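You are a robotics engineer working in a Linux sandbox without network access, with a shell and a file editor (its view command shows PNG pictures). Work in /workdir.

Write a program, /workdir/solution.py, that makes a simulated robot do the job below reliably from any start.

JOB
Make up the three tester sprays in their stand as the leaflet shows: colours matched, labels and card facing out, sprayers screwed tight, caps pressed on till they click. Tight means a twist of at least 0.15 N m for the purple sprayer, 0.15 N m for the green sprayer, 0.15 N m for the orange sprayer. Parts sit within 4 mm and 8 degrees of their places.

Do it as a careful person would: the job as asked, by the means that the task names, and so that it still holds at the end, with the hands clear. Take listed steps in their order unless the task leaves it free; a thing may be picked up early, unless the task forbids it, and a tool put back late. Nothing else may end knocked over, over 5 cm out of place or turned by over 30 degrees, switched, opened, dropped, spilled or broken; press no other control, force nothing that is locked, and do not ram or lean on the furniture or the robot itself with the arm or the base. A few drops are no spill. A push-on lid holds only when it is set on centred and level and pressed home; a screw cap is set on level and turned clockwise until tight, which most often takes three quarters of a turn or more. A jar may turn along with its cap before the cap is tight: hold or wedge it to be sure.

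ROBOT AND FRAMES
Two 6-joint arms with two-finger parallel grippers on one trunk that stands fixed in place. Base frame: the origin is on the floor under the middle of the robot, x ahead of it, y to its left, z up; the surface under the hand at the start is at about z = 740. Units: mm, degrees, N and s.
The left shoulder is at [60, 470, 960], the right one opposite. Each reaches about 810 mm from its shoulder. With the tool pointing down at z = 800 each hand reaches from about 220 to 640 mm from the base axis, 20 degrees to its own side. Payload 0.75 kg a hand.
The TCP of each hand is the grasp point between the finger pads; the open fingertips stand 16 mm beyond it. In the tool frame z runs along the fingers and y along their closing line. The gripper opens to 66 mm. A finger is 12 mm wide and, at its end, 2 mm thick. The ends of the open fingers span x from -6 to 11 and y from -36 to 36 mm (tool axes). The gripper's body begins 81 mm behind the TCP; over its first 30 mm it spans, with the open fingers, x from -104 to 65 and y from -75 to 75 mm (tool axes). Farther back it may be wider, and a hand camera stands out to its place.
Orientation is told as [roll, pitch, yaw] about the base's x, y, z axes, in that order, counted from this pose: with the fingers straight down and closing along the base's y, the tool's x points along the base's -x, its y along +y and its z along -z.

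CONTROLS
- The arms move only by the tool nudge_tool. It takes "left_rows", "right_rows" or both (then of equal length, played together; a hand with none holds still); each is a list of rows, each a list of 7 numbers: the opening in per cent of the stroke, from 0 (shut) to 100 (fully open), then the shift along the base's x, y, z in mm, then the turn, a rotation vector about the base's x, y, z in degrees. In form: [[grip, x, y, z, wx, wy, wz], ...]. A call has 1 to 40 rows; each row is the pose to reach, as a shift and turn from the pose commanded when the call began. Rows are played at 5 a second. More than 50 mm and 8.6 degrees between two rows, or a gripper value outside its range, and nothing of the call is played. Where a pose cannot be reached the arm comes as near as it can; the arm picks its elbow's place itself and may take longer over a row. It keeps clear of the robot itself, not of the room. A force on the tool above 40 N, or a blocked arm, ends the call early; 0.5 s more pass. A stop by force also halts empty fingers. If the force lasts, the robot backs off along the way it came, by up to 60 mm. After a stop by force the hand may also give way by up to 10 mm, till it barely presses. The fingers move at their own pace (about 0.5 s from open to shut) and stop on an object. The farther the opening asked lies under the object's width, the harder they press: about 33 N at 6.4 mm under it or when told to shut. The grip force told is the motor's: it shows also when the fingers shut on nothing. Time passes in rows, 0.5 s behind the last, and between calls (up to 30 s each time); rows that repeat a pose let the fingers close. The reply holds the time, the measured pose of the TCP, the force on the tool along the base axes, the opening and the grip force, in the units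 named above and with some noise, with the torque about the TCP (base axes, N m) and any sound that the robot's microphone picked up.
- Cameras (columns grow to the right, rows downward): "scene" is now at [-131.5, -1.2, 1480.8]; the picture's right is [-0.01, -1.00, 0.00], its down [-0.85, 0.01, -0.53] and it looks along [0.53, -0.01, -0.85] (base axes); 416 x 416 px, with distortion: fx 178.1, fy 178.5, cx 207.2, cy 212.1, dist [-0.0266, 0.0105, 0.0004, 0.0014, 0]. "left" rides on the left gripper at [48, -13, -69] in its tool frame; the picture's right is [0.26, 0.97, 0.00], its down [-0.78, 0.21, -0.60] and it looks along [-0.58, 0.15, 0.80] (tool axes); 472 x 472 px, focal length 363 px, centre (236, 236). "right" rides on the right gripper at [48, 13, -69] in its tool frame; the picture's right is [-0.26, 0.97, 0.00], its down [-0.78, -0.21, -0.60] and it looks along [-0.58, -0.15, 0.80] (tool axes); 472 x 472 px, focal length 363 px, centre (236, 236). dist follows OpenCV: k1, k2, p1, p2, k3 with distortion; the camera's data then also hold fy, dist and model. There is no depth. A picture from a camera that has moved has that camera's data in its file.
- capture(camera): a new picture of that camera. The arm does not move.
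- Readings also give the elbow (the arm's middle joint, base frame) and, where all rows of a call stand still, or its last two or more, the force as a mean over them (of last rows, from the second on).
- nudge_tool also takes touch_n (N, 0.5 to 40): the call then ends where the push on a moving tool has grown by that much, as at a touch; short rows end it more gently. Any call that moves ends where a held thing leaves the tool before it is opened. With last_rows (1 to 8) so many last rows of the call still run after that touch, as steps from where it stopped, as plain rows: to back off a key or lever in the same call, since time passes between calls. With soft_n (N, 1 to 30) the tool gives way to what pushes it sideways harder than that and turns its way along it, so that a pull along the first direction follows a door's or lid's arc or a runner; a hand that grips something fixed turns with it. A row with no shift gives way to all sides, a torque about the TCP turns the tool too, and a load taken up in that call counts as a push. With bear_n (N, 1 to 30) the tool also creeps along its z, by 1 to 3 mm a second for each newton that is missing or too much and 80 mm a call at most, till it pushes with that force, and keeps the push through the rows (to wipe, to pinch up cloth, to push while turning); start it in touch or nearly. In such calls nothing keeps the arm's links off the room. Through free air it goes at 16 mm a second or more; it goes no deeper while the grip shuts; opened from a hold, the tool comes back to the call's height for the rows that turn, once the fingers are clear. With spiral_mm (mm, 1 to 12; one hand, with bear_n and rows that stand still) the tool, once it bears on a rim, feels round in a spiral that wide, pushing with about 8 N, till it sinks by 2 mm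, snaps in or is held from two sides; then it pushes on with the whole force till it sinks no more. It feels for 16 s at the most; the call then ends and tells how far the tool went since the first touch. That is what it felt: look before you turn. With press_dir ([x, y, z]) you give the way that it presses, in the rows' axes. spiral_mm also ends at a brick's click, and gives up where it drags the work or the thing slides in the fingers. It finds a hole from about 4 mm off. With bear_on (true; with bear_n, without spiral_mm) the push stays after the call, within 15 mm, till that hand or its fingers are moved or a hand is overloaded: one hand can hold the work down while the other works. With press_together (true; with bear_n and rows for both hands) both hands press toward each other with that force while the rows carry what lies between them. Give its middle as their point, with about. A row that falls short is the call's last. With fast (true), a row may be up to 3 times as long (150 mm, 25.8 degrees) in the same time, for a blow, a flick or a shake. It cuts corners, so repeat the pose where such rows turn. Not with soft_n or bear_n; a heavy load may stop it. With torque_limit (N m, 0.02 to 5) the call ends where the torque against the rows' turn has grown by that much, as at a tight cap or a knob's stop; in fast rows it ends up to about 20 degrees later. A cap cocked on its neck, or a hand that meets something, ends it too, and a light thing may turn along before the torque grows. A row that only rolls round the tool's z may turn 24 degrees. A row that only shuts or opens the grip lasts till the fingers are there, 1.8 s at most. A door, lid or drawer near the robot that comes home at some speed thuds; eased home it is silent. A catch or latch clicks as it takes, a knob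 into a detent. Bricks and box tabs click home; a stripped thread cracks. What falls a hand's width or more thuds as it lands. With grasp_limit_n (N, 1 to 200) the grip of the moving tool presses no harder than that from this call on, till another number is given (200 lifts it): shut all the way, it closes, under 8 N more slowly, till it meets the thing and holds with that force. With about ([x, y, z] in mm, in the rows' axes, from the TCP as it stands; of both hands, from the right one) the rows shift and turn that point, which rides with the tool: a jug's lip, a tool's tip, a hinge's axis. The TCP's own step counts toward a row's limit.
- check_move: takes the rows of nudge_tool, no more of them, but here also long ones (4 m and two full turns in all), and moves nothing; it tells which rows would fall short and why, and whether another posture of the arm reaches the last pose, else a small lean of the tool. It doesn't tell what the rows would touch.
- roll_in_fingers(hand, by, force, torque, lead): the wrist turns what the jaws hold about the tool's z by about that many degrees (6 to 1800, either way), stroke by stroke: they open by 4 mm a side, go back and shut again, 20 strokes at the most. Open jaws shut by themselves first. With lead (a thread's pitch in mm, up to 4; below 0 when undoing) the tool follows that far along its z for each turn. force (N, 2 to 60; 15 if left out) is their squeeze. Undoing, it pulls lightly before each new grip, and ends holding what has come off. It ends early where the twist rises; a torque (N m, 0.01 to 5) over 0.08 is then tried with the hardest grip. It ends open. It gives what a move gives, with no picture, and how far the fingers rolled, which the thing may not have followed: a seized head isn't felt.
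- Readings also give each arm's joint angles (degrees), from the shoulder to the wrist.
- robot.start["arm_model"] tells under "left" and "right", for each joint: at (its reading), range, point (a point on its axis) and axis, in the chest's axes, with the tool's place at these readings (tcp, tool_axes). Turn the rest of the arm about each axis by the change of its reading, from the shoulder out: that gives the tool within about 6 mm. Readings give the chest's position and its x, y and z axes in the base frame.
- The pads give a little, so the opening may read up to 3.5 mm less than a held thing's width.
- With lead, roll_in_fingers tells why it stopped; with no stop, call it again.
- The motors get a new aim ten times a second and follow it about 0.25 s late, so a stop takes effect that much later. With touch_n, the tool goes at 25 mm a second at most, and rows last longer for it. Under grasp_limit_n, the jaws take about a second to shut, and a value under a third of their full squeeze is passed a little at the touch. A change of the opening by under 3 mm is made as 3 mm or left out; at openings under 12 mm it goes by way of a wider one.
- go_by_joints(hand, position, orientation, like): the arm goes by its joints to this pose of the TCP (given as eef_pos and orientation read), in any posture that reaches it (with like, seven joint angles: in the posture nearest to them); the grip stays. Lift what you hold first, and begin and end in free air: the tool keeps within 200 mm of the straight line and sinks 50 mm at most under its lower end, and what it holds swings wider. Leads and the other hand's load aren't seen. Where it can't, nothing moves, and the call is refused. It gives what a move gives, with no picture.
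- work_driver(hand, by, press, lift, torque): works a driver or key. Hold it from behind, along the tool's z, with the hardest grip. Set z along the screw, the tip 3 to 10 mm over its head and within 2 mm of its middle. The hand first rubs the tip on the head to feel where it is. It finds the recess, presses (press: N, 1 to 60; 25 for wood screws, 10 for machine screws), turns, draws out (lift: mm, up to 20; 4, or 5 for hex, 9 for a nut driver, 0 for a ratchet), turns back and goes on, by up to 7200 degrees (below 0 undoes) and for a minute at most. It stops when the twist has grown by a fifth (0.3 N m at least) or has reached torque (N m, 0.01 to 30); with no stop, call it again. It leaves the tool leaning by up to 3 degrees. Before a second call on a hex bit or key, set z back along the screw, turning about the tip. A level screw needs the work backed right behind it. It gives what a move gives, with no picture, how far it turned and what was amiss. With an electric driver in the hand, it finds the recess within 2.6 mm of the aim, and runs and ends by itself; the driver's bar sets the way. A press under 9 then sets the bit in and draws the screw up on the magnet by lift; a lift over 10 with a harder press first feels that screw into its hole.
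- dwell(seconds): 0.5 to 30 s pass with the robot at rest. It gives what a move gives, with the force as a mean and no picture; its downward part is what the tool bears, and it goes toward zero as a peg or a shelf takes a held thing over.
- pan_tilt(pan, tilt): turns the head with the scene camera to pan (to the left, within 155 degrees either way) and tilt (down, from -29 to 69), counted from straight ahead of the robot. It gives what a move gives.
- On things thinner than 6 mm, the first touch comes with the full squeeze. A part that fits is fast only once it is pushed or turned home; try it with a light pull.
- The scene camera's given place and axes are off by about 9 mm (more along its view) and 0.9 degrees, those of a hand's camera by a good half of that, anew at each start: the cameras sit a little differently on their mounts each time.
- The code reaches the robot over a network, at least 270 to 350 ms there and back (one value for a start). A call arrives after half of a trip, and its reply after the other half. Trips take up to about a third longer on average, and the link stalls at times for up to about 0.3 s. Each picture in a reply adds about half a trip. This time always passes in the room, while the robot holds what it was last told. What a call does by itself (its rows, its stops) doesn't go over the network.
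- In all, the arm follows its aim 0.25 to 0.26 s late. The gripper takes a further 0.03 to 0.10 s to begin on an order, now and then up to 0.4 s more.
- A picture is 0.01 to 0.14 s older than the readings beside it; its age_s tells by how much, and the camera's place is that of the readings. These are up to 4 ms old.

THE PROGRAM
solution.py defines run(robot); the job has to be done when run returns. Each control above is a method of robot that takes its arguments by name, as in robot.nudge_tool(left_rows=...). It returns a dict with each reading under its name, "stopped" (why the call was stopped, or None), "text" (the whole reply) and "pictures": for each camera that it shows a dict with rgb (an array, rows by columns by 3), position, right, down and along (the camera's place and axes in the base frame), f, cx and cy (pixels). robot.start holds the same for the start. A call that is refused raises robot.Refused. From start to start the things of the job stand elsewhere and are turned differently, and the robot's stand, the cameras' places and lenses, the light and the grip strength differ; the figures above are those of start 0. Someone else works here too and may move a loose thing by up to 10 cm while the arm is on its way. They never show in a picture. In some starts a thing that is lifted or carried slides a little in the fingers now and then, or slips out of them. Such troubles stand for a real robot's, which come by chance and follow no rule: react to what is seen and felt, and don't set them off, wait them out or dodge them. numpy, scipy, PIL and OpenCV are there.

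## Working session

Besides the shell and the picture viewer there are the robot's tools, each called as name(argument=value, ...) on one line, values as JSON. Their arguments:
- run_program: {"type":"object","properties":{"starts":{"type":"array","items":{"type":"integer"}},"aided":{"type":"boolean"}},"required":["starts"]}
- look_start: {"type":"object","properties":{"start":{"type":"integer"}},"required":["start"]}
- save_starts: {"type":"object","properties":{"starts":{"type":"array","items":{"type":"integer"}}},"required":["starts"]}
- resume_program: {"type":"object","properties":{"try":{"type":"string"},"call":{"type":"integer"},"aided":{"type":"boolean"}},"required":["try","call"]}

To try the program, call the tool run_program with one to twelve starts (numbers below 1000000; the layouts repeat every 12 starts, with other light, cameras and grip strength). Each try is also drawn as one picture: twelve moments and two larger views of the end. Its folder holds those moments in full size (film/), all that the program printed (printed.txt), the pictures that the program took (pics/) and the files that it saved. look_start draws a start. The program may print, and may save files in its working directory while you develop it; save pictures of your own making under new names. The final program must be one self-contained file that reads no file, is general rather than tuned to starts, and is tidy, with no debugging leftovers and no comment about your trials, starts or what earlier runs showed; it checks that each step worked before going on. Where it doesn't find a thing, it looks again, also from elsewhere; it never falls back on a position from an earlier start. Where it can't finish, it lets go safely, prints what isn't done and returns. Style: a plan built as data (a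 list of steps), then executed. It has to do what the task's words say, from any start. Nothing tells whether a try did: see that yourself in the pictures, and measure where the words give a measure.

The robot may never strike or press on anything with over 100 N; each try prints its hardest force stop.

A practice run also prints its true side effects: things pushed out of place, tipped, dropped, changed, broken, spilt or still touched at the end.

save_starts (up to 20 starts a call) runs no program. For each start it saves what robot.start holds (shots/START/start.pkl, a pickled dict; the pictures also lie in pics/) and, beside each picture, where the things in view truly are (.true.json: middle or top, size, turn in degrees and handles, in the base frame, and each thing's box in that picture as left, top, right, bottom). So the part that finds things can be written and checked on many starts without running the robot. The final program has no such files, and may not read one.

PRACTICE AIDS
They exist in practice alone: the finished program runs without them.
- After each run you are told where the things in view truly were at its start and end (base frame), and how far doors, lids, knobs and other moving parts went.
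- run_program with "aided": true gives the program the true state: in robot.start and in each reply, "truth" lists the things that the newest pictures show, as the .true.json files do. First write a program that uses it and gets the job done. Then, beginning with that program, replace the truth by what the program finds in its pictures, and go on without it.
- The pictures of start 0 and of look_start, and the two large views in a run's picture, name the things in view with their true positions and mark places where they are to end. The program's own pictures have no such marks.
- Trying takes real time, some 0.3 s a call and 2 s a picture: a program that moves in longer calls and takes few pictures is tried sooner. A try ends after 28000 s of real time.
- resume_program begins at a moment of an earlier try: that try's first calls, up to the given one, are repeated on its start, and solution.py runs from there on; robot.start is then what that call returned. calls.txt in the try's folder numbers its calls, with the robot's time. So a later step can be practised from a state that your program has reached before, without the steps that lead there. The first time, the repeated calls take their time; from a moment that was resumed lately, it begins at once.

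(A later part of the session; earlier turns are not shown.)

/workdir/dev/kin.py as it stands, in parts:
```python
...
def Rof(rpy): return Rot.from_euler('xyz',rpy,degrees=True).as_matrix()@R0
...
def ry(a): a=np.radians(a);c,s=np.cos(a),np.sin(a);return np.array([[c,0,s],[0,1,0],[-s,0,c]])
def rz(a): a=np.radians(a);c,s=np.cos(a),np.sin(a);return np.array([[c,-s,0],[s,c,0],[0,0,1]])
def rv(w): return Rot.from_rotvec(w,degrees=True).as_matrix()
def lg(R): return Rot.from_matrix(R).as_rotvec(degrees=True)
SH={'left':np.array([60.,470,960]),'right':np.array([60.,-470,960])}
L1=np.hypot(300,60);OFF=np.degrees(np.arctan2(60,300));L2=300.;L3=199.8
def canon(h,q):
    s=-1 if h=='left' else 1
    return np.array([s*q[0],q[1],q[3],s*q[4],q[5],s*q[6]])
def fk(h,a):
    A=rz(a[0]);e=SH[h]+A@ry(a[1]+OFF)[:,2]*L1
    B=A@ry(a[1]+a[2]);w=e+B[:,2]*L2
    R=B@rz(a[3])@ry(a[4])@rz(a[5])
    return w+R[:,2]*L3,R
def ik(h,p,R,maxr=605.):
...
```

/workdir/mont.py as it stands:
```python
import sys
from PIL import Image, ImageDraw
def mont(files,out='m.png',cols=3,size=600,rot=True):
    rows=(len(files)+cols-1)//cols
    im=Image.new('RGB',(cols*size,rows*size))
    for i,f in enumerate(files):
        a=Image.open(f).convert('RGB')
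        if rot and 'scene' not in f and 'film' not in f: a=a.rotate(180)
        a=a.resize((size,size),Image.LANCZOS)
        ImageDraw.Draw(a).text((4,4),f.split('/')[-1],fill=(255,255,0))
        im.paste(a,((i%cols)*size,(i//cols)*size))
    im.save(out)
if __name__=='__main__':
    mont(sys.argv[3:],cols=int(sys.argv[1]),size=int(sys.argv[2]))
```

```bash
cd /workdir; ls -la --time-style=full-iso runs/004_start0 runs/004_start8 | grep -E "calls|log"; cat runs/004_start0/printed.txt | head; cat > dev/a1.py <<'E'
import sys,pickle; sys.path.insert(0,'dev')
from kin import *
np.set_printoptions(precision=2,suppress=True,linewidth=200)
LOG=pickle.load(open(sys.argv[1]+'/log.pkl','rb'))
prev={}
for i,e in enumerate(LOG):
    if e['kind']!='go': continue
    h=e['h'];o=e['o'];a=canon(h,o[h+'_joint angles']);p,R=fk(h,a)
    pr=np.array(o[h+'_eef_pos']);Rr=Rof(o[h+'_orientation'])
    ac=ik(h,e['p'],e['R']);ar=ik(h,pr,Rr)
    d=ac-prev.get(h,ac);prev[h]=ac
    if i<30 or 115<i<150: print(i,h[0],'fk',pr-p,round(np.linalg.norm(lg(Rr@R.T)),2),'err',pr-e['p'],'jerr',ar-ac,'dq',np.round(d,1),o[h+'_ft_force'])
E
python3 dev/a1.py runs/004_start0; python3 mont.py 3 600 $(ls runs/004_start0/pics/*left.png | tail -3)
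```

```text
-rw-r--r-- 1 agent agent     3715 1970-01-01 00:00:00.000000000 +0000 calls.txt
-rw-r--r-- 1 agent agent 39719728 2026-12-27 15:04:42.260149027 +0000 log.pkl
-rw-r--r-- 1 agent agent     3719 1970-01-01 00:00:00.000000000 +0000 calls.txt
-rw-r--r-- 1 agent agent 39719952 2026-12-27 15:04:59.448148255 +0000 log.pkl
0 l fk [-0.25  0.17 -0.03] 0.13 err [ 0.4 -3.2  9.3] jerr [-0.11  0.25 -2.   -0.63  1.44 -0.16] dq [0. 0. 0. 0. 0. 0.] [0.8, -0.7, 1.9]
1 r fk [-0.46 -0.15  0.78] 0.06 err [-2.76 -4.66 -1.7 ] jerr [ 0.03 -0.73  1.54 -0.32 -0.27 -0.02] dq [0. 0. 0. 0. 0. 0.] [-2.6, -3.4, -1.0]
3 r fk [ 0.08 -0.35  0.11] 0.18 err [-1.71 -0.6  -4.25] jerr [-0.15 -0.24  1.2   0.55 -0.71  0.12] dq [-19.4   4.5 -13.5  16.6   4.6 -59.1] [-3.8, -2.4, -1.3]
5 r fk [ 0.19 -0.39  0.41] 0.14 err [-2.42 -3.91 -1.06] jerr [ 0.27 -0.54  1.19 -0.64 -0.03  0.06] dq [ 30.6  -6.4  19.1 -21.4  -5.7  71.6] [-1.8, -2.2, 0.1]
7 r fk [ 0.37 -0.4   0.75] 0.16 err [-3.04 -1.94 -4.13] jerr [-0.05 -0.76  2.12  0.39 -1.37  0.17] dq [-15.   10.1 -16.8  13.4  -3.1 -59.8] [-2.8, -4.5, -1.7]
9 r fk [-0.43  0.3   0.22] 0.05 err [-2.79 -1.82 -2.5 ] jerr [-0.61  0.56 -0.43  1.15  1.57 -0.25] dq [-39.5 -10.5  12.2  18.6   3.5 -86.6] [-3.7, 0.7, -0.2]
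11 r fk [-0.34 -0.15  0.13] 0.03 err [-2.53 -3.3  -4.29] jerr [-0.28 -0.42  1.44  0.34 -0.57 -0.33] dq [ 25.   -3.7   1.3 -11.7   1.4  78. ] [-2.6, -1.5, -0.8]
13 r fk [ 0.16 -0.37  0.56] 0.12 err [-1.98 -1.97 -1.1 ] jerr [ 0.4   0.08  0.21 -0.71  0.69  0.13] dq [ 39.2   8.3  -1.7 -27.5  -2.3  83.9] [-1.1, -2.0, 0.4]
15 r fk [ 0.26 -0.42  0.14] 0.06 err [-2.23 -1.45 -2.62] jerr [ 0.24 -0.41  1.2  -0.44 -0.35  0.51] dq [-19.7  11.3 -27.6  25.   11.1 -52.5] [-2.8, -4.5, -0.6]
17 r fk [-0.39  0.27  0.41] 0.13 err [-1.19  0.06 -7.03] jerr [-0.33  0.88 -0.21  1.18  0.63 -0.57] dq [-30.9 -16.5  35.   13.4 -25.7 -71.6] [3.5, 0.7, -0.6]
19 r fk [-0.01 -0.14  1.05] 0.15 err [-1.6  -3.75 -2.23] jerr [-0.25 -0.71  1.61  0.28 -0.58 -0.37] dq [ 23.6  11.4 -24.9 -22.4  21.4  60.7] [-3.9, -3.4, -0.6]
21 r fk [-0.44 -0.06  0.57] 0.04 err [ 2.01  0.92 -7.8 ] jerr [-0.23  0.99 -0.09  0.5  -0.3  -0.14] dq [-14.2 -18.   18.8   8.6   2.4 -19. ] [3.1, 2.2, 1.5]
23 r fk [-0.19 -0.56 -0.41] 0.09 err [-0.54 -3.27 -7.01] jerr [-0.14  0.37  0.69 -0.3  -0.35 -0.16] dq [ 11.   -3.6  23.5   9.4 -33.6  13.5] [2.0, 3.0, 0.1]
25 r fk [-0.45 -0.07 -0.36] 0.08 err [-2.68 -1.61 -1.77] jerr [-0.33 -0.37  0.97  1.14 -0.13 -0.21] dq [  0.1  24.4 -42.2  -6.9  31.2 -26.8] [-3.8, -3.1, -1.1]
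27 r fk [-0.07 -0.53  1.08] 0.16 err [  1.24  -0.44 -15.67] jerr [-0.05  1.45  0.37 -0.22 -0.04  0.04] dq [ 3.8 -6.5 -6.7 -2.5 14.1 35.7] [1.2, 0.1, -2.0]
29 r fk [ 0.05 -0.36  0.4 ] 0.09 err [-1.12 -4.48 -2.23] jerr [ 0.28  0.07  0.53 -0.85  0.99 -0.14] dq [ 29.5  10.5   6.8 -31.9 -16.2  88.2] [-0.6, -5.6, -1.0]
116 r fk [ 0.2  -0.48  0.51] 0.11 err [-3.7 -5.  -3.2] jerr [-0.17 -0.71  1.7   0.06 -0.69  0.4 ] dq [-0.2  0.3 -0.4  0.1  0.2 -0.2] [-2.6, -2.0, -0.3]
117 r fk [ 0.08 -0.55  0.63] 0.15 err [-5.  -3.  -2.5] jerr [ 0.02 -0.72  1.56  0.31 -0.54 -0.06] dq [-0.2  0.3 -0.4  0.1  0.2 -0.2] [-3.1, -1.9, -0.2]
118 r fk [ 0.26 -0.3   0.12] 0.19 err [-6.  -1.5 -3.1] jerr [ 0.21 -0.6   1.47  0.32 -0.46  0.09] dq [-0.2  0.3 -0.4  0.1  0.2 -0.2] [-2.0, -1.0, -1.0]
119 r fk [-0.68  0.08  0.24] 0.11 err [-6.8 -0.3 -3.2] jerr [ 0.3  -0.53  1.34  0.56 -0.3  -0.19] dq [-0.2  0.3 -0.4  0.1  0.2 -0.2] [-1.8, -1.7, -0.2]
120 r fk [ 0.07 -0.74  0.24] 0.1 err [-6.4 -1.4 -3.3] jerr [ 0.18 -0.6   1.47  0.58 -0.36 -0.22] dq [-0.2  0.3 -0.5  0.1  0.2 -0.2] [-2.8, -1.8, 0.4]
121 r fk [-0.22 -0.22  0.18] 0.09 err [-5.8 -0.7 -3.1] jerr [ 0.2  -0.5   1.3   0.56 -0.4  -0.19] dq [-0.2  0.3 -0.5  0.1  0.2 -0.2] [-2.6, -1.9, -0.9]
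122 r fk [-0.02 -0.22  0.28] 0.17 err [-3.6 -0.7 -3. ] jerr [ 0.02 -0.2   0.79  0.7  -0.18 -0.44] dq [ 0.2 -0.3  0.5 -0.1 -0.2  0.2] [-0.6, -0.6, 0.1]
123 r fk [-0.16 -0.41  0.11] 0.15 err [-1.5 -0.7 -3. ] jerr [-0.15  0.1   0.32  0.83  0.   -0.69] dq [ 0.2 -0.3  0.5 -0.1 -0.2  0.2] [0.7, 1.6, 0.8]
124 r fk [ 0.03 -0.08  0.52] 0.15 err [-0.1 -1.3 -4.4] jerr [-0.27  0.36  0.14  0.77  0.01 -0.75] dq [ 0.2 -0.3  0.4 -0.1 -0.2  0.2] [1.3, 1.3, 0.6]
125 r fk [ 0.12 -0.45  0.42] 0.12 err [ 1.2 -2.6 -6.3] jerr [-0.48  0.62  0.05  0.86  0.05 -0.92] dq [ 0.2 -0.3  0.4 -0.1 -0.2  0.2] [2.1, 1.1, -0.7]
126 r fk [ 0.21 -0.06  0.97] 0.19 err [ 1.3 -4.1 -9.5] jerr [-0.62  0.86  0.17  0.88  0.07 -0.97] dq [ 0.2 -0.3  0.4 -0.1 -0.2  0.2] [2.7, 2.0, -0.6]
127 r fk [-0.17 -0.72 -0.39] 0.1 err [  2.1  -4.5 -10.4] jerr [-0.7   1.    0.15  0.88 -0.04 -0.96] dq [ 0.2 -0.3  0.4 -0.1 -0.2  0.2] [2.4, 2.2, 0.0]
128 r fk [-0.45  0.03  0.37] 0.11 err [ 1.8 -3.5 -9.7] jerr [-0.6   1.01 -0.02  0.89  0.11 -0.97] dq [ 0.2 -0.3  0.4 -0.1 -0.2  0.2] [2.8, 2.2, -1.2]
129 r fk [-0.12  0.04  0.61] 0.12 err [  1.7  -3.6 -10. ] jerr [-0.56  1.01  0.06  0.7   0.04 -0.79] dq [ 0.2 -0.3  0.4 -0.1 -0.2  0.3] [3.0, 1.8, 0.1]
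130 r fk [-0.2  -0.33 -0.06] 0.14 err [  2.2  -4.2 -10.1] jerr [-0.67  1.02  0.07  0.79  0.01 -0.95] dq [ 0.2 -0.3  0.4 -0.1 -0.2  0.3] [3.5, 3.1, 0.4]
131 r fk [-0.49 -0.17 -0.21] 0.05 err [ 1.7 -3.7 -8.9] jerr [-0.58  0.88  0.09  0.73  0.03 -0.82] dq [ 0.2 -0.3  0.4 -0.1 -0.2  0.3] [2.8, 2.0, 0.3]
132 r fk [-0.69 -0.17 -0.21] 0.05 err [-2.5 -3.7 -8.9] jerr [-0.23  0.31  0.99  0.44 -0.3  -0.28] dq [-0.3  0.5 -0.9  0.3  0.3 -0.5] [-0.4, -1.5, 0.4]
133 r fk [-0.77 -0.19 -0.41] 0.06 err [-5.2 -2.  -5.7] jerr [ 0.07 -0.23  1.29  0.51 -0.36 -0.26] dq [-0.3  0.5 -0.9  0.3  0.3 -0.5] [-2.3, -0.5, -1.0]
134 r fk [-0.89 -0.29 -0.46] 0.12 err [-4.  -3.  -3.3] jerr [-0.12 -0.44  1.21  0.67 -0.27 -0.55] dq [ 0.2  0.2 -0.4 -0.2  0.1  0.3] [-2.3, -2.5, -0.6]
135 r fk [-0.63 -0.13 -0.33] 0.04 err [-3.1 -4.3 -2.5] jerr [-0.3  -0.57  1.28  0.73 -0.32 -0.84] dq [ 0.2  0.2 -0.4 -0.2  0.1  0.3] [-2.6, -1.6, -0.3]
136 r fk [-0.89 -0.17  0.06] 0.05 err [-2.4 -6.1 -2.7] jerr [-0.51 -0.66  1.49  0.82 -0.42 -1.  ] dq [ 0.2  0.2 -0.4 -0.2  0.1  0.3] [-2.1, -2.4, -0.3]
137 r fk [-0.37 -0.26 -0.6 ] 0.14 err [-1.7 -6.1 -2.5] jerr [-0.57 -0.59  1.32  0.86 -0.34 -0.9 ] dq [ 0.2  0.2 -0.4 -0.2  0.1  0.3] [-1.4, -2.6, -0.2]
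138 r fk [-0.29 -0.37  0.38] 0.1 err [-1.3 -6.7 -2.1] jerr [-0.65 -0.64  1.32  0.93 -0.29 -1.03] dq [ 0.2  0.2 -0.4 -0.2  0.1  0.3] [-2.9, -1.9, -0.2]
139 r fk [-0.79 -0.27  0.04] 0.05 err [-1.7 -5.6 -2.2] jerr [-0.51 -0.56  1.22  0.81 -0.27 -0.81] dq [ 0.2  0.2 -0.4 -0.2  0.1  0.3] [-1.5, -2.1, -0.4]
140 r fk [-0.69 -0.07  0.04] 0.05 err [-1.6 -3.4 -2.2] jerr [-0.31 -0.29  0.78  0.65 -0.1  -0.51] dq [-0.2 -0.2  0.4  0.2 -0.1 -0.3] [-1.6, -1.0, 0.6]
141 r fk [ 0.08 -0.77  0.04] 0.13 err [-1.6 -1.2 -2.2] jerr [-0.1  -0.04  0.37  0.49  0.06 -0.2 ] dq [-0.2 -0.2  0.4  0.2 -0.1 -0.3] [1.0, 0.2, 0.1]
142 r fk [-0.52 -0.04 -0.17] 0.03 err [-2.   1.  -2.9] jerr [ 0.11  0.22  0.11  0.48  0.08 -0.2 ] dq [-0.2 -0.2  0.4  0.2 -0.1 -0.3] [2.7, 1.0, -0.1]
143 r fk [-0.48 -0.17 -0.36] 0.05 err [-2.3  1.6 -5.2] jerr [ 0.17  0.45  0.16  0.52 -0.12 -0.26] dq [-0.2 -0.2  0.4  0.2 -0.1 -0.3] [1.3, 2.3, -0.1]
144 r fk [-0.33 -0.44 -0.01] 0.03 err [-2.5  1.1 -7.3] jerr [ 0.13  0.65  0.18  0.54 -0.02 -0.31] dq [-0.2 -0.2  0.4  0.2 -0.1 -0.3] [2.0, 1.5, -0.7]
145 r fk [ 0.27 -0.46  0.65] 0.18 err [-2.5  1.6 -8.9] jerr [ 0.18  0.86  0.13  0.5  -0.09 -0.23] dq [-0.2 -0.2  0.4  0.2 -0.1 -0.3] [2.2, 3.2, -0.5]
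146 r fk [-0.2  -0.27  0.6 ] 0.1 err [-1.8  1.6 -9.6] jerr [ 0.13  1.05 -0.06  0.54  0.02 -0.32] dq [-0.2 -0.2  0.4  0.2 -0.1 -0.3] [2.4, 2.0, 0.2]
147 r fk [-0.68 -0.39 -0.3 ] 0.11 err [-1.8  1.  -9.9] jerr [ 0.05  1.05 -0.03  0.68  0.09 -0.41] dq [-0.2 -0.2  0.4  0.2 -0.1 -0.3] [3.1, 2.4, -0.4]
148 r fk [-0.27 -0.97  0.08] 0.08 err [ -2.   0. -11.] jerr [-0.03  1.    0.29  0.75 -0.17 -0.55] dq [-0.2 -0.2  0.4  0.2 -0.1 -0.3] [2.6, 2.4, -0.6]
149 r fk [-0.07 -0.1   0.38] 0.1 err [-1.9  0.9 -9.8] jerr [ 0.05  0.98  0.11  0.68 -0.08 -0.42] dq [-0.2 -0.2  0.4  0.2 -0.1 -0.3] [2.8, 2.3, -0.7]
```

View /workdir/m.png

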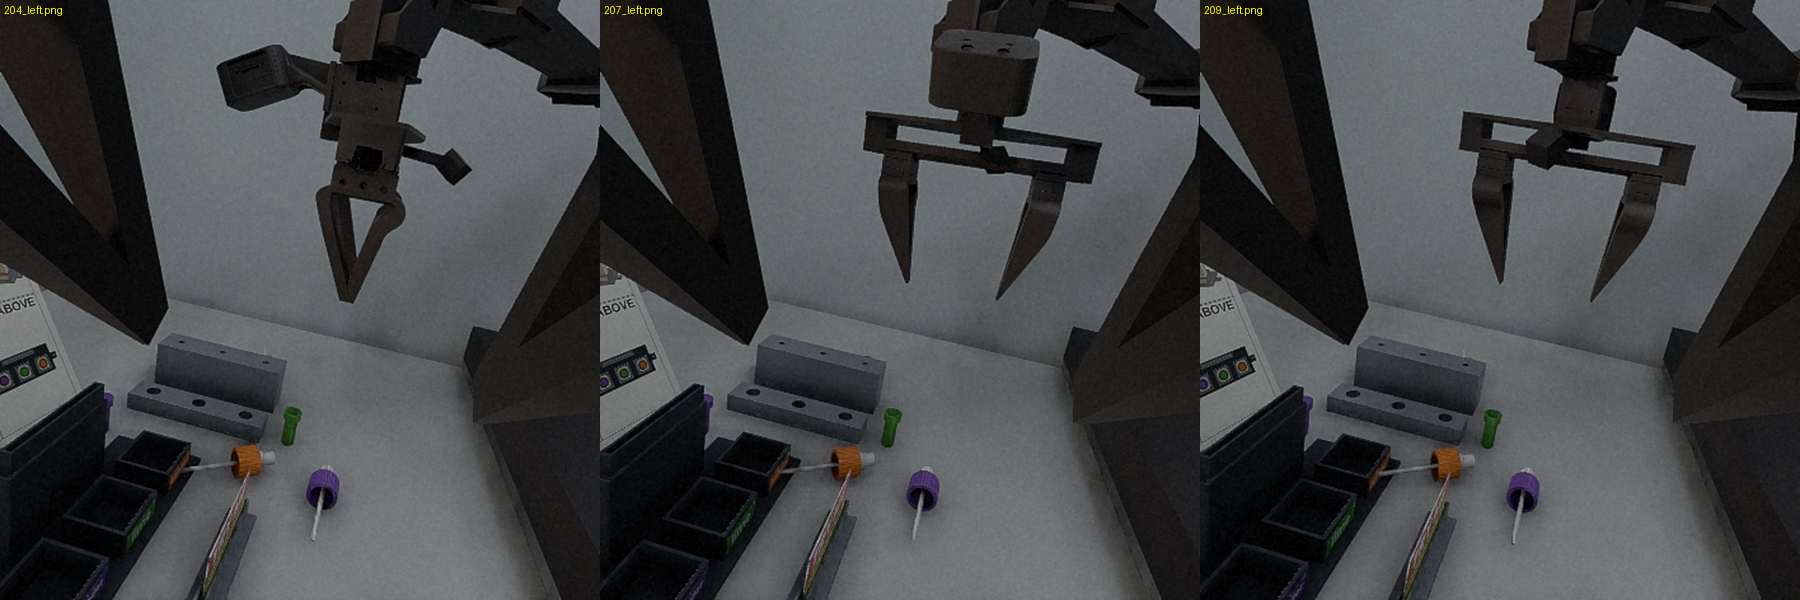

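```bash
cd /workdir; cat > dev/sfm.py <<'E'
import sys,pickle,cv2; sys.path.insert(0,'dev')
from kin import *
from scipy.optimize import least_squares
from scipy.sparse import lil_matrix
import scipy.sparse as sp, scipy.sparse.linalg as spl
np.set_printoptions(precision=2,suppress=True,linewidth=200)
run=sys.argv[1]
LOG=pickle.load(open(run+'/log.pkl','rb'))
S=[e for e in LOG if e['kind']=='shot' and e['h']!='scene'][:int(sys.argv[2]) if len(sys.argv)>2 else 56]
P=[e['o']['pictures'][e['h']] for e in S]
sift=cv2.SIFT_create(contrastThreshold=0.015,enable_precise_upscale=True)
F=[]
for p in P:
    g=cv2.cvtColor(p['rgb'],cv2.COLOR_RGB2GRAY)
    g=np.clip(g*(200/np.percentile(g,90)),0,255).astype(np.uint8)
    k,d=sift.detectAndCompute(g,None)
    d=np.sqrt(d/d.sum(1,keepdims=True))
    F.append((np.array([q.pt for q in k])+0.5,d))
f=P[0]['f'];print('f',[p['f'] for p in P[::28]],[len(x[0]) for x in F[:10]])
Rc=[np.array([p['right'],p['down'],p['along']]).T for p in P];Rc=[Rot.from_matrix(R).as_matrix() for R in Rc]
Cc=[np.array(p['position']) for p in P]
bf=cv2.BFMatcher();par={}
def find(a):
    while par.setdefault(a,a)!=a: a=par[a]
    return a
K=np.array([[f,0,236],[0,f,236],[0,0,1]])
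for i in range(len(P)):
  for j in range(i):
    m=[a for a,b in bf.knnMatch(F[i][1],F[j][1],k=2) if a.distance<0.7*b.distance]
    m=[a for a in m if np.linalg.norm(F[i][0][a.queryIdx]-F[j][0][a.trainIdx])>3]
    if len(m)<25: continue
    A=F[i][0][[a.queryIdx for a in m]];B=F[j][0][[a.trainIdx for a in m]]
    E,ok=cv2.findEssentialMat(A,B,K,cv2.RANSAC,0.999,0.7)
    if ok.sum()<20: continue
    for a,o in zip(m,ok.ravel()):
        if o: par[find((i,a.queryIdx))]=find((j,a.trainIdx))
T={}
for a in list(par): T.setdefault(find(a),[]).append(a)
T=[t for t in T.values() if len(t)>=3 and len({a[0] for a in t})==len(t)]
X=[];obs=[]
for t in T:
    A=np.zeros((3,3));b=np.zeros(3)
    for i,k in t:
        d=Rc[i]@np.r_[(F[i][0][k]-236)/f,1];d/=np.linalg.norm(d);M=np.eye(3)-np.outer(d,d);A+=M;b+=M@Cc[i]
    if np.linalg.eigvalsh(A)[0]<0.03: continue
    x=np.linalg.solve(A,b)
    if min((Rc[i].T@(x-Cc[i]))[2] for i,k in t)<60: continue
    for i,k in t: obs.append((i,len(X),*F[i][0][k]))
    X.append(x)
X=np.array(X);obs=np.array(obs);ci=obs[:,0].astype(int);pi=obs[:,1].astype(int);uv=obs[:,2:]
n=len(P);R=np.array(Rc);C=np.array(Cc);hand=np.array([e['h']=='left' for e in S]).astype(int)
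print(len(X),len(obs))
I=np.array([[f,236,236,0.]]*2)
for it in range(40):
    q=np.einsum('nji,nj->ni',R[ci],X[pi]-C[ci]);xy=q[:,:2]/q[:,2:];ii=I[hand[ci]]
    r2=(xy**2).sum(1,keepdims=True)
    r=xy*ii[:,:1]*(1+ii[:,3:]*r2)+ii[:,1:3]-uv
    e=np.linalg.norm(r,axis=1);c=max(0.5,20*0.75**it);w=1/np.sqrt(1+(e/c)**2)/0.3
    Jq=np.zeros((len(q),2,3));Jq[:,0,0]=Jq[:,1,1]=f/q[:,2];Jq[:,:,2]=-f*xy/q[:,2:]
    JX=Jq@R[ci].transpose(0,2,1);JR=np.cross(JX,(X[pi]-C[ci])[:,None,:])*np.pi/180
    JI=np.zeros((len(q),2,4));JI[:,:,0]=xy;JI[:,0,1]=1;JI[:,1,2]=1;JI[:,:,3]=f*xy*r2
    Jv=np.concatenate([-JX,JR,JX,JI],2)*w[:,None,None]
    cols=np.concatenate([ci[:,None]*6+np.arange(6),6*n+8+pi[:,None]*3+np.arange(3),6*n+hand[ci][:,None]*4+np.arange(4)],1)
    N=6*n+8+3*len(X)
    J=sp.csr_matrix((Jv.ravel(),(np.repeat(np.arange(2*len(q)),13),np.repeat(cols,2,0).ravel())),shape=(2*len(q),N))
    pw=np.r_[np.tile([1/15]*3+[1/3]*3,n),np.tile([1/5,1/3,1/3,20] if it>20 else [100]*4,2),np.zeros(3*len(X))]**2
    pr=np.r_[np.concatenate([np.r_[C[i]-Cc[i],lg(R[i]@Rc[i].T)] for i in range(n)]),(I-[f,236,236,0]).ravel(),np.zeros(3*len(X))]
    H=(J.T@J+sp.diags(pw+1e-3)).tocsc();d=-spl.spsolve(H,J.T@(r*w[:,None]).ravel()+pw*pr)
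    dc=d[:6*n].reshape(n,6);C+=dc[:,:3];R=rv(dc[:,3:])@R;I+=d[6*n:6*n+8].reshape(2,4);X+=d[6*n+8:].reshape(-1,3)
print('med',np.median(e),(e<1).mean(),I)
cnt=np.bincount(ci[e<1],minlength=n)
for i in range(0,n,2): print(i,S[i]['h'][0],cnt[i],C[i]-Cc[i],lg(R[i]@Rc[i].T),lg(Rc[i].T@R[i]))
pickle.dump(dict(R=R,C=C,Rc=Rc,Cc=Cc,cnt=cnt,X=X,I=I,h=[e['h'] for e in S],read=[e['read'] for e in S],obs=obs,e=e),open(run+'/sfm.pkl','wb'))
E
time python3 dev/sfm.py runs/004_start0;  python3 dev/sfm.py runs/004_start8 | head -8
```

```text
f [363.1, 363.1] [1707, 1828, 1748, 1527, 1646, 1743, 1628, 1479, 1768, 1792]
1481 11373
med 0.24584967431319069 0.8881561593247165 [[362.81 236.01 236.02  -0.  ]
 [362.31 236.02 235.63  -0.  ]]
0 r 248 [-3.25  4.81  6.03] [-0.23  1.2   0.47] [ 1.14  0.1  -0.64]
2 r 271 [-3.83  3.13  4.63] [-0.54  1.27  0.43] [ 1.16 -0.05 -0.87]
4 r 57 [ 0.23 -2.22  9.42] [0.7  0.73 0.56] [-0.47  0.98  0.38]
6 r 218 [-4.6   1.68  3.12] [-0.85  1.27  0.44] [ 1.09 -0.2  -1.14]
8 r 182 [-2.73 -1.32  8.17] [0.51 0.9  0.43] [0.25 0.89 0.62]
10 r 283 [-1.61  4.04  9.78] [0.36 1.12 0.66] [0.93 0.98 0.03]
12 r 118 [-3.52 -1.92  7.44] [0.21 1.33 0.61] [0.82 1.18 0.33]
14 r 130 [-3.6   1.57  1.24] [-1.03  1.2   0.47] [ 0.54 -0.34 -1.52]
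16 r 237 [-2.69  2.2   9.54] [0.11 1.21 0.39] [1.09 0.65 0.15]
18 r 287 [-4.14  4.24  5.02] [-0.11  1.05  0.71] [ 1.09  0.3  -0.57]
20 r 274 [-4.1   0.32  6.58] [-0.26  1.14  0.28] [ 1.19  0.08 -0.09]
22 r 191 [-3.09 -0.7   7.53] [0.19 1.36 0.6 ] [0.88 1.18 0.31]
24 r 141 [-2.46 -0.35  8.61] [0.6  0.93 0.69] [0.13 1.25 0.35]
26 r 263 [-3.4   2.61  7.16] [-0.08  1.38  0.74] [ 1.35  0.65 -0.44]
28 l 172 [ 1.85 -1.48 -9.23] [ 1.55 -0.62 -0.65] [-0.01  0.53  1.71]
30 l 192 [ 2.45 -1.21 -7.2 ] [ 1.33 -0.86 -0.48] [-0.56  0.36  1.52]
32 l 81 [ 3.62 -3.88 -5.87] [ 0.92 -1.26 -0.78] [-0.56 -0.13  1.64]
34 l 118 [ 2.66  0.06 -8.05] [ 1.57 -0.66  0.58] [0.28 1.65 0.66]
36 l 23 [ 3.65 -2.67 -7.23] [ 1.24 -1.14 -0.41] [0.51 0.54 1.57]
38 l 164 [ 2.67 -1.79 -6.47] [ 1.16 -1.16 -0.04] [-1.01  0.54  1.17]
40 l 80 [ 3.15 -2.47 -6.14] [ 1.33 -1.13 -0.3 ] [-0.08  0.74  1.61]
42 l 111 [ 2.59 -2.13 -7.12] [ 1.54 -0.51 -0.87] [0.5  0.18 1.76]
44 l 82 [ 3.38 -3.79 -7.15] [ 1.24 -1.14 -0.71] [-0.05  0.23  1.81]
46 l 158 [ 3.31 -0.25 -7.3 ] [ 1.34 -1.05  0.46] [-0.6   1.5   0.71]
48 l 176 [ 2.62 -1.25 -6.87] [ 0.94 -1.34  0.06] [-1.53  0.07  0.56]
50 l 102 [ 1.89 -1.29 -6.63] [ 1.19 -1.12 -0.21] [-1.21  0.58  0.96]
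52 l 84 [ 3.23 -2.33 -5.47] [ 1.47 -0.92 -0.3 ] [0.34 0.66 1.59]
54 l 51 [ 3.49 -0.85 -7.59] [ 1.62 -0.77  0.14] [0.78 1.26 1.02]
f [363.1, 363.1] [563, 390, 644, 438, 734, 501, 591, 384, 505, 358]
639 5485
med 0.2409321448480058 0.8732907930720146 [[363.17 235.73 235.44   0.  ]
 [365.15 235.79 236.29   0.  ]]
0 r 106 [ 1.91 -4.59  0.27] [-4.53  0.59  2.34] [-0.26 -0.9  -5.05]
2 r 105 [ 3.69 -9.25  0.8 ] [-4.56  0.02  2.16] [-0.79 -0.69 -4.94]
4 r 42 [12.87 11.52  4.45] [-2.22  1.8   3.23] [ 2.5   3.3  -1.21]
6 r 100 [  3.95 -12.49  -1.24] [-4.47 -0.56  1.76] [-1.36 -0.24 -4.63]
real	2m45.575s
user	3m25.437s
sys	0m3.781s
```

```bash
cd /workdir; cat > dev/a2.py <<'E'
import sys,pickle; sys.path.insert(0,'dev')
from kin import *
from scipy.optimize import least_squares
np.set_printoptions(precision=2,suppress=True,linewidth=200)
D=pickle.load(open(sys.argv[1]+'/sfm.pkl','rb'))
n=len(D['h']);A=[];TP=[];TR=[]
for h,o in zip(D['h'],D['read']):
    p=np.array(o[h+'_eef_pos']);R=Rof(o[h+'_orientation']);A.append(ik(h,p,R));TP.append(p);TR.append(R)
A=np.array(A);dA=np.sign(np.diff(A,axis=0,prepend=A[:1]))
M={h:(np.mean([TR[i].T@(D['Cc'][i]-TP[i]) for i in range(n) if D['h'][i]==h],0),Rot.from_matrix([TR[i].T@D['Rc'][i] for i in range(n) if D['h'][i]==h]).mean().as_matrix()) for h in SH}
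print({h:(M[h][0],M[h][1].T.round(4).tolist()) for h in M})
def grav(h,a):
    A=rz(a[0]);s=SH[h];e=s+A@ry(a[1]+OFF)[:,2]*L1;B=A@ry(a[1]+a[2]);w=e+B[:,2]*L2;C=B@rz(a[3]);R=C@ry(a[4])@rz(a[5]);t=w+R[:,2]*70
    ms=[(0.8,(s+e)/2+(e-s)*.2),(0.32,e+(w-e)*.35),(0.41,e+(w-e)*.85),(0.9,t-R[:,0]*8)]
    g=np.array([0,0,-9.81e-3]);T=lambda o,ax,k:sum(np.cross(c-o,m*g)@ax for m,c in ms[k:])
    return np.array([0,T(s,A[:,1],0),T(e,A[:,1],1),T(w,B[:,2],3),T(w,C[:,1],3),T(w,R[:,2],3)])
G=np.array([grav(h,a) for h,a in zip(D['h'],A)])
blocks={'off':6,'cam':6,'sag':6,'back':6,'base':6,'gain':6,'len':3,'sin':12,'gs':6}
ok=[i for i in range(n) if D['cnt'][i]>=55]
def fit(use):
    m=sum(blocks[b] for b in use)
    def un(x,h):
        x=x[7+(h=='left')*m:];o={b:np.zeros(k) for b,k in blocks.items()};j=0
        for b in use:o[b]=x[j:j+blocks[b]];j+=blocks[b]
        return o
    def res(x):
        r=[]
        for i in ok:
            h=D['h'][i];o=un(x,h);ar=np.radians(A[i])
            a=A[i]+o['off']+o['sag']*G[i]+o['back']*dA[i]+o['gain']*(ar-[0,.5,1,0,1.4,0])+o['sin'][:6]*np.sin(ar)+o['sin'][6:]*np.cos(ar)+o['gs']*np.tanh(G[i]/.05)
            p,R=fk(h,a);p=p+R[:,2]*o['len'][2]+(rz(a[0])@ry(a[1]+OFF))[:,2]*o['len'][0]+(rz(a[0])@ry(a[1]+a[2]))[:,2]*o['len'][1]
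            B=rv(o['base'][3:]);p=SH[h]+B@(p-SH[h])+o['base'][:3];R=B@R
            c=p+R@(M[h][0]+o['cam'][:3]);Rc=R@rv(o['cam'][3:])@M[h][1]
            W=rv(x[3:6]);c0=np.array([500,0,900.])
            r.append(np.r_[c0+(1+x[6])*W@(D['C'][i]-c0)+x[:3]-c,4*lg(W@D['R'][i]@Rc.T)])
        return np.r_[np.ravel(r),x[7:]*0.1]
    s=least_squares(res,np.zeros(7+2*m),loss='soft_l1')
    r=s.fun[:6*len(ok)].reshape(-1,6)/[1,1,1,4,4,4]
    print(use,'rms',r.std(0),'gauge',s.x[:7])
    for h in SH:
        o=un(s.x,h);print('   ',h,*[f'{b} {o[b]}' for b in use])
for u in (['off','cam'],['off','cam','sag'],['off','cam','sag','back'],['off','cam','sag','base'],['off','cam','sag','gain'],['off','cam','sag','gs']): fit(u)
E
export OMP_NUM_THREADS=1; (python3 dev/a2.py runs/004_start0 > o0.txt &  python3 dev/a2.py runs/004_start8 > o8.txt; wait); cat o0.txt o8.txt
```

```text
{'left': (array([ 48.15, -12.64, -69.64]), [[0.257, 0.9664, 0.0003], [-0.7748, 0.2062, -0.5976], [-0.5776, 0.1533, 0.8018]]), 'right': (array([ 47.6 ,  12.41, -69.61]), [[-0.255, 0.9669, 0.0008], [-0.7757, -0.2041, -0.5971], [-0.5773, -0.1528, 0.8021]])}
['off', 'cam'] rms [0.23 0.25 0.34 0.04 0.05 0.05] gauge [-1.08  2.32 -1.4   0.93 -0.18 -0.65  0.01]
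    left off [-0.7   0.49 -0.17  2.56  0.3   0.52] cam [-0.14  1.48  2.91  0.    0.31 -0.68]
    right off [-0.33  0.49 -0.3   1.37  0.15  0.97] cam [ 4.89  4.27 -7.49 -0.24 -0.3  -1.36]
['off', 'cam', 'sag'] rms [0.22 0.25 0.33 0.04 0.05 0.05] gauge [-0.89  2.53 -1.35  0.93 -0.19 -0.64  0.01]
    left off [-0.67  0.58 -0.58  2.59  0.36  0.5 ] cam [-0.19  1.45  2.73  0.03  0.28 -0.66] sag [-0.   -0.01  0.1   0.21 -0.3   1.53]
    right off [-0.33  0.57  0.52  1.37  0.13  0.97] cam [ 4.94  4.27 -7.64 -0.23 -0.25 -1.36] sag [ 0.   -0.   -0.22 -0.3  -0.01 -0.84]
['off', 'cam', 'sag', 'back'] rms [0.21 0.25 0.31 0.04 0.04 0.05] gauge [-0.78  2.55 -1.49  0.92 -0.19 -0.63  0.01]
    left off [-0.66  0.62 -0.68  2.6   0.35  0.5 ] cam [-0.18  1.43  2.82  0.04  0.28 -0.66] sag [-0.   -0.01  0.13  0.24 -0.34  0.38] back [0.01 0.01 0.02 0.02 0.01 0.04]
    right off [-0.33  0.61  0.48  1.37  0.13  0.94] cam [ 4.98  4.22 -7.71 -0.23 -0.24 -1.35] sag [ 0.   -0.   -0.22 -0.34 -0.05 -0.82] back [-0.    0.01  0.02 -0.    0.01  0.01]
['off', 'cam', 'sag', 'base'] rms [0.22 0.25 0.32 0.04 0.05 0.05] gauge [-0.69  2.66 -0.81  0.96 -0.21 -0.64  0.01]
    left off [-0.31  0.44 -0.5   2.6   0.38  0.61] cam [-0.17  1.64  2.48  0.04  0.28 -0.72] sag [-0.   -0.    0.1   0.15 -0.3   1.59] base [-0.03 -0.61 -0.01  0.04  0.01 -0.31]
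    right off [-0.18  0.6   0.29  1.37  0.11  0.9 ] cam [ 4.91  4.11 -7.56 -0.24 -0.23 -1.33] sag [ 0.   -0.   -0.15 -0.17 -0.01 -0.66] base [ 0.03  0.61  0.01  0.1  -0.11 -0.18]
['off', 'cam', 'sag', 'gain'] rms [0.21 0.25 0.31 0.04 0.05 0.04] gauge [-0.07  2.46 -2.33  0.91 -0.19 -0.65  0.01]
    left off [-0.61  0.63 -0.82  2.52  0.2   0.69] cam [-0.22  1.8   2.94 -0.01  0.35 -0.75] sag [ 0.   -0.    0.15 -0.67 -0.08 -1.37] gain [ 0.04  0.14  0.22 -0.21  0.21  0.18]
    right off [-0.33  0.45  0.03  1.36  0.11  0.9 ] cam [ 5.11  4.14 -7.7  -0.24 -0.25 -1.32] sag [-0.    0.03 -0.13 -0.07 -0.13 -1.15] gain [-0.05 -0.09  0.16  0.14  0.06 -0.01]
['off', 'cam', 'sag', 'gs'] rms [0.22 0.25 0.33 0.04 0.05 0.05] gauge [-0.9   2.52 -1.33  0.93 -0.19 -0.64  0.01]
    left off [-0.67  0.29 -0.27  2.59  0.09  0.51] cam [-0.21  1.46  2.72  0.03  0.28 -0.66] sag [-0.   -0.01  0.09  0.07 -0.36  0.02] gs [-0.    0.29 -0.27  0.03  0.28  0.13]
    right off [-0.32  0.29  0.25  1.37  0.18  0.97] cam [ 4.98  4.28 -7.66 -0.24 -0.23 -1.36] sag [-0.   -0.   -0.21 -0.3   0.04  0.  ] gs [ 0.    0.29  0.25 -0.01 -0.06 -0.07]
{'left': (array([ 47.66, -12.02, -69.5 ]), [[0.2566, 0.9665, -0.0007], [-0.7754, 0.2055, -0.597], [-0.5769, 0.1538, 0.8022]]), 'right': (array([ 47.91,  12.39, -69.81]), [[-0.2553, 0.9669, -0.0004], [-0.7754, -0.205, -0.5973], [-0.5776, -0.1521, 0.802]])}
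['off', 'cam'] rms [0.32 0.38 0.65 0.06 0.11 0.07] gauge [-4.12 -4.58 -2.96  0.87 -0.38 -2.23  0.02]
    left off [-1.52  0.35 -0.15  3.14  1.88  2.95] cam [ 2.59  0.71 -0.92 -0.32  0.56  1.73]
    right off [ 0.26 -0.04  0.46 -1.11  2.28 -0.65] cam [ 4.87 -0.01 -0.6   0.76 -0.25  0.31]
['off', 'cam', 'sag'] rms [0.32 0.37 0.63 0.06 0.1  0.07] gauge [-4.18 -4.76 -1.95  0.84 -0.4  -2.24  0.02]
    left off [-1.52  0.4  -0.08  3.11  1.89  2.95] cam [ 2.65  0.7  -1.44 -0.33  0.6   1.74] sag [ 0.   -0.01 -0.03 -0.29 -0.04 -1.18]
    right off [ 0.26 -0.33  1.26 -1.13  2.33 -0.65] cam [ 5.04  0.02 -1.2   0.79 -0.14  0.31] sag [ 0.    0.03 -0.2  -0.41 -0.45  1.96]
['off', 'cam', 'sag', 'back'] rms [0.31 0.36 0.57 0.06 0.1  0.07] gauge [-3.8  -4.75 -1.78  0.81 -0.44 -2.24  0.02]
    left off [-1.49  0.35  0.03  3.13  1.85  2.97] cam [ 2.7   0.69 -1.48 -0.32  0.58  1.74] sag [-0.   -0.   -0.07 -0.21  0.07 -0.88] back [-0.01 -0.    0.04  0.01  0.06 -0.01]
    right off [ 0.26 -0.17  1.62 -1.17  2.39 -0.66] cam [ 5.08 -0.01 -1.31  0.79 -0.1   0.33] sag [ 0.    0.01 -0.31 -0.62 -0.72  2.67] back [-0.01  0.04  0.04 -0.03  0.   -0.03]
['off', 'cam', 'sag', 'base'] rms [0.3  0.37 0.62 0.06 0.1  0.07] gauge [-3.13 -4.38  4.28  1.05 -1.06 -2.2   0.02]
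    left off [-0.7  -0.09  0.05  3.09  2.01  3.16] cam [ 2.6   1.04 -2.67 -0.3   0.63  1.64] sag [ 0.    0.01 -0.05 -0.55 -0.1  -0.66] base [-0.04 -1.59  0.02  0.31 -0.58 -0.69]
    right off [ 0.1  -0.44  1.16 -1.16  2.27 -0.94] cam [ 5.01 -0.56 -0.85  0.75 -0.18  0.51] sag [-0.    0.03 -0.13 -0.24 -0.38  1.88] base [ 0.04  1.59 -0.02  0.2  -0.65  0.1 ]
['off', 'cam', 'sag', 'gain'] rms [0.3  0.36 0.59 0.06 0.1  0.07] gauge [-2.77 -5.54 -2.96  0.85 -0.43 -2.28  0.03]
    left off [-1.37  0.87 -0.95  3.11  1.95  3.1 ] cam [ 2.72  0.9  -1.22 -0.35  0.52  1.69] sag [ 0.   -0.04  0.07  0.51  1.11 -1.74] gain [ 0.14  0.75  0.68  0.31  0.71 -0.01]
    right off [-0.07 -0.19  0.19 -1.14  2.47 -0.9 ] cam [ 5.25 -0.4  -0.24  0.78 -0.28  0.45] sag [0.   0.01 0.02 0.85 0.28 1.98] gain [0.28 0.58 0.52 0.56 0.46 0.04]
['off', 'cam', 'sag', 'gs'] rms [0.32 0.37 0.63 0.06 0.11 0.07] gauge [-4.18 -4.78 -1.91  0.83 -0.4  -2.24  0.02]
    left off [-1.52  0.2  -0.06  3.11  1.98  2.95] cam [ 2.66  0.68 -1.44 -0.32  0.6   1.75] sag [-0.   -0.01 -0.02 -0.22 -0.   -0.  ] gs [ 0.    0.2  -0.06 -0.02 -0.11 -0.1 ]
    right off [ 0.26 -0.17  0.65 -1.13  2.37 -0.65] cam [ 5.05  0.01 -1.22  0.79 -0.13  0.32] sag [-0.    0.03 -0.21 -0.5  -0.34 -0.04] gs [ 0.   -0.17  0.65  0.01 -0.07  0.19]
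```

```bash
cd /workdir
cat > dev/a3.py <<'E'
import sys,pickle; sys.path.insert(0,'dev')
from kin import *
from scipy.optimize import least_squares
np.set_printoptions(precision=2,suppress=True,linewidth=200)
def grav(h,a):
    A=rz(a[0]);s=SH[h];e=s+A@ry(a[1]+OFF)[:,2]*L1;B=A@ry(a[1]+a[2]);w=e+B[:,2]*L2;C=B@rz(a[3]);R=C@ry(a[4])@rz(a[5]);t=w+R[:,2]*70
    ms=[(0.8,(s+e)/2+(e-s)*.2),(0.32,e+(w-e)*.35),(0.41,e+(w-e)*.85),(0.9,t-R[:,0]*8)]
    g=np.array([0,0,-9.81e-3]);T=lambda o,ax,k:sum(np.cross(c-o,m*g)@ax for m,c in ms[k:])
    return np.array([0,T(s,A[:,1],0),T(e,A[:,1],1),T(w,B[:,2],3),T(w,C[:,1],3),T(w,R[:,2],3)])
def jac(h,a):
    p,R=fk(h,a);J=[]
    for d in np.eye(6)*.01:
        p2,R2=fk(h,a+d);J.append(np.r_[(p2-p)/1000,np.radians(lg(R2@R.T))]/np.radians(.01))
    return np.array(J).T
for run in sys.argv[1:]:
  LOG=pickle.load(open(run+'/log.pkl','rb'))
  for h in SH:
    E=[e for e in LOG if e['kind']=='go' and e['h']==h]
    q=np.array([ik(h,np.array(e['o'][h+'_eef_pos']),Rof(e['o'][h+'_orientation'])) for e in E]);G=np.array([grav(h,a) for a in q])
    tau=np.array([jac(h,a).T@np.r_[e['o'][h+'_ft_force'],e['o'][h+'_ft_torque']] for a,e in zip(q,E)])
    dq=np.diff(q,axis=0,prepend=q[:1]);big=(abs(dq)>4);big[29:]=False
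    def err(x): return np.array([ik(h,e['p']+x[:3],e['R']@rv(x[3:6]),700) for e in E])-q
    def res(x): return np.r_[((err(x)-np.sign(dq)*(x[6:12]+x[18:24]*abs(G))-x[12:18]*G)[big]),x[12:]*.05]
    s=least_squares(res,np.zeros(24),loss='soft_l1',f_scale=.2);x=s.x
    r=err(x)-np.sign(dq)*(x[6:12]+x[18:24]*abs(G))-x[12:18]*G
    print(run,h,'off',x[:6],'b',x[6:12],'+',x[18:],'sag',x[12:18],'\n  rms',np.array([r[big[:,j],j].std() for j in range(6)]),'G',G.mean(0))
    e=err(x)
    for j in range(6):
        A=np.c_[e[:,j],G[:,j],np.ones(len(e))];c=np.linalg.lstsq(A,tau[:,j])[0]
        print('   j',j,'K Nm/deg',c,'res',(A@c-tau[:,j]).std().round(2), 'slack',(np.sign(dq)*(e-x[12:18]*G))[big[:,j],j][:16] if h=='right' else '')
E
python3 dev/a3.py runs/004_start0 runs/004_start8
```

```text
runs/004_start0 left off [-1.17  1.12  7.81  1.25 -0.47  0.05] b [ 0.08 -0.09 -2.18  0.07 -0.03  0.27] + [ 0.    0.1   0.65  0.11  0.27 -0.3 ] sag [-0.   -0.12 -0.05  0.23 -1.33 -0.83] 
  rms [0.13 0.22 0.55 0.17 0.32 0.26] G [ 0.    8.09  4.12 -0.04  0.2  -0.  ]
   j 0 K Nm/deg [-0.18  0.   -0.04] res 0.34 slack 
   j 1 K Nm/deg [0.17 0.01 0.17] res 0.31 slack 
   j 2 K Nm/deg [-1.    1.9  -7.86] res 0.7 slack 
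   j 3 K Nm/deg [-0.11  0.22  0.  ] res 0.11 slack 
   j 4 K Nm/deg [ 0.55 -1.73  0.64] res 0.72 slack 
   j 5 K Nm/deg [-0.05 -1.04  0.  ] res 0.03 slack 
runs/004_start0 right off [-0.57 -0.39 10.23 -0.37 -1.13  0.05] b [  0.08   0.35 -10.03   0.04  -0.07   0.24] + [0.   0.02 2.49 1.55 1.   0.13] sag [-0.   -0.14 -0.16  1.13  1.94 -1.14] 
  rms [0.12 0.46 0.48 0.17 0.3  0.16] G [0.   7.96 4.07 0.01 0.28 0.  ]
   j 0 K Nm/deg [-0.3   0.   -0.01] res 0.31 slack [ 0.06  0.06  0.06 -0.1   0.09 -0.02  0.15  0.09  0.23 -0.04  0.13  0.07  0.12 -0.09  0.38  0.17]
   j 1 K Nm/deg [-0.01  0.16 -1.09] res 0.42 slack [ 0.38 -0.54  0.68 -0.37 -0.42  0.15  0.38  0.66  0.66  0.9   0.73  0.4   1.17  0.75 -0.63  0.84]
   j 2 K Nm/deg [-1.3   0.38 -1.98] res 0.47 slack [ 0.4  -0.44  0.81 -0.36 -0.18  0.65  0.38  0.41  0.22 -0.14 -0.11 -0.45 -1.11  0.33  0.19 -0.14]
   j 3 K Nm/deg [ 0.01  0.2  -0.01] res 0.08 slack [ 0.07  0.45 -0.08  0.27 -0.2   0.64  0.19  0.26  0.33 -0.04  0.43  0.37  0.7   0.08  0.51  0.18]
   j 4 K Nm/deg [ 0.59 -0.87  0.33] res 0.52 slack [ 0.26 -0.14 -0.5   0.22 -0.52  0.39 -0.19  0.28 -0.3  -0.23 -0.1  -0.15  0.41  0.26  0.49 -0.25]
   j 5 K Nm/deg [-0.04 -0.52 -0.01] res 0.02 slack [ 0.35  0.21  0.45  0.17  0.07  0.15  0.37  0.25  0.23  0.13  0.24  0.11 -0.01  0.2  -0.17  0.55]
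runs/004_start8 left off [ 1.61  1.18  8.58 -0.39 -1.2   0.  ] b [ 0.08  0.45  2.76  0.03 -0.22  0.42] + [-0.    0.05 -0.56  0.29  1.7  -0.14] sag [ 0.   -0.17 -0.15 -1.49  0.4  -1.62] 
  rms [0.09 0.16 0.37 0.14 0.26 0.18] G [ 0.    8.14  4.1  -0.06  0.2   0.  ]
   j 0 K Nm/deg [ 0.05  0.   -0.01] res 0.27 slack 
   j 1 K Nm/deg [0.06 0.02 0.15] res 0.27 slack 
   j 2 K Nm/deg [-1.19  0.02 -0.65] res 0.59 slack 
   j 3 K Nm/deg [0.16 0.64 0.03] res 0.12 slack 
   j 4 K Nm/deg [ 0.09 -1.84  0.54] res 0.71 slack 
   j 5 K Nm/deg [-0.08 -1.16 -0.  ] res 0.02 slack 
runs/004_start8 right off [-1.42 -0.89  4.62 -0.16 -0.84 -0.01] b [0.04 0.63 5.44 0.08 0.18 0.31] + [-0.   -0.   -1.24  0.17 -1.07  0.06] sag [-0.   -0.14 -0.07  0.19 -0.92 -1.73] 
  rms [0.16 0.48 0.42 0.16 0.22 0.21] G [ 0.    7.95  4.06  0.02  0.28 -0.  ]
   j 0 K Nm/deg [-0.61  0.    0.01] res 0.29 slack [ 0.14 -0.01  0.   -0.28 -0.   -0.06 -0.15  0.03 -0.18  0.05  0.25  0.03 -0.04  0.22  0.03  0.26]
   j 1 K Nm/deg [ 0.01  0.09 -0.51] res 0.42 slack [ 0.51 -0.46  0.59 -0.51 -0.47  0.77  0.63  0.64  0.39  0.91  0.57  0.8   0.7  -0.74  0.82  0.56]
   j 2 K Nm/deg [-1.51  0.39 -1.66] res 0.46 slack [ 0.28 -0.22  0.34 -0.38  0.11  0.55 -0.08  0.49  0.76  0.1   0.64 -0.44 -0.74  0.64  0.07  0.55]
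   j 3 K Nm/deg [ 0.07  0.16 -0.  ] res 0.1 slack [ 0.19  0.01 -0.12 -0.03 -0.    0.26  0.02  0.22  0.14 -0.01  0.07  0.24  0.16 -0.28  0.24  0.2 ]
   j 4 K Nm/deg [ 0.65 -0.89  0.56] res 0.5 slack [ 0.26 -0.33  0.03 -0.09  0.05 -0.12  0.35 -0.1   0.25  0.09 -0.18 -0.   -0.11 -0.06  0.23 -0.37]
   j 5 K Nm/deg [-0.05 -2.27 -0.  ] res 0.03 slack [ 0.76  0.3   0.22 -0.15  0.24  0.16  0.29  0.36  0.46  0.45  0.3   0.27  0.43  0.39 -0.15  0.62]
```

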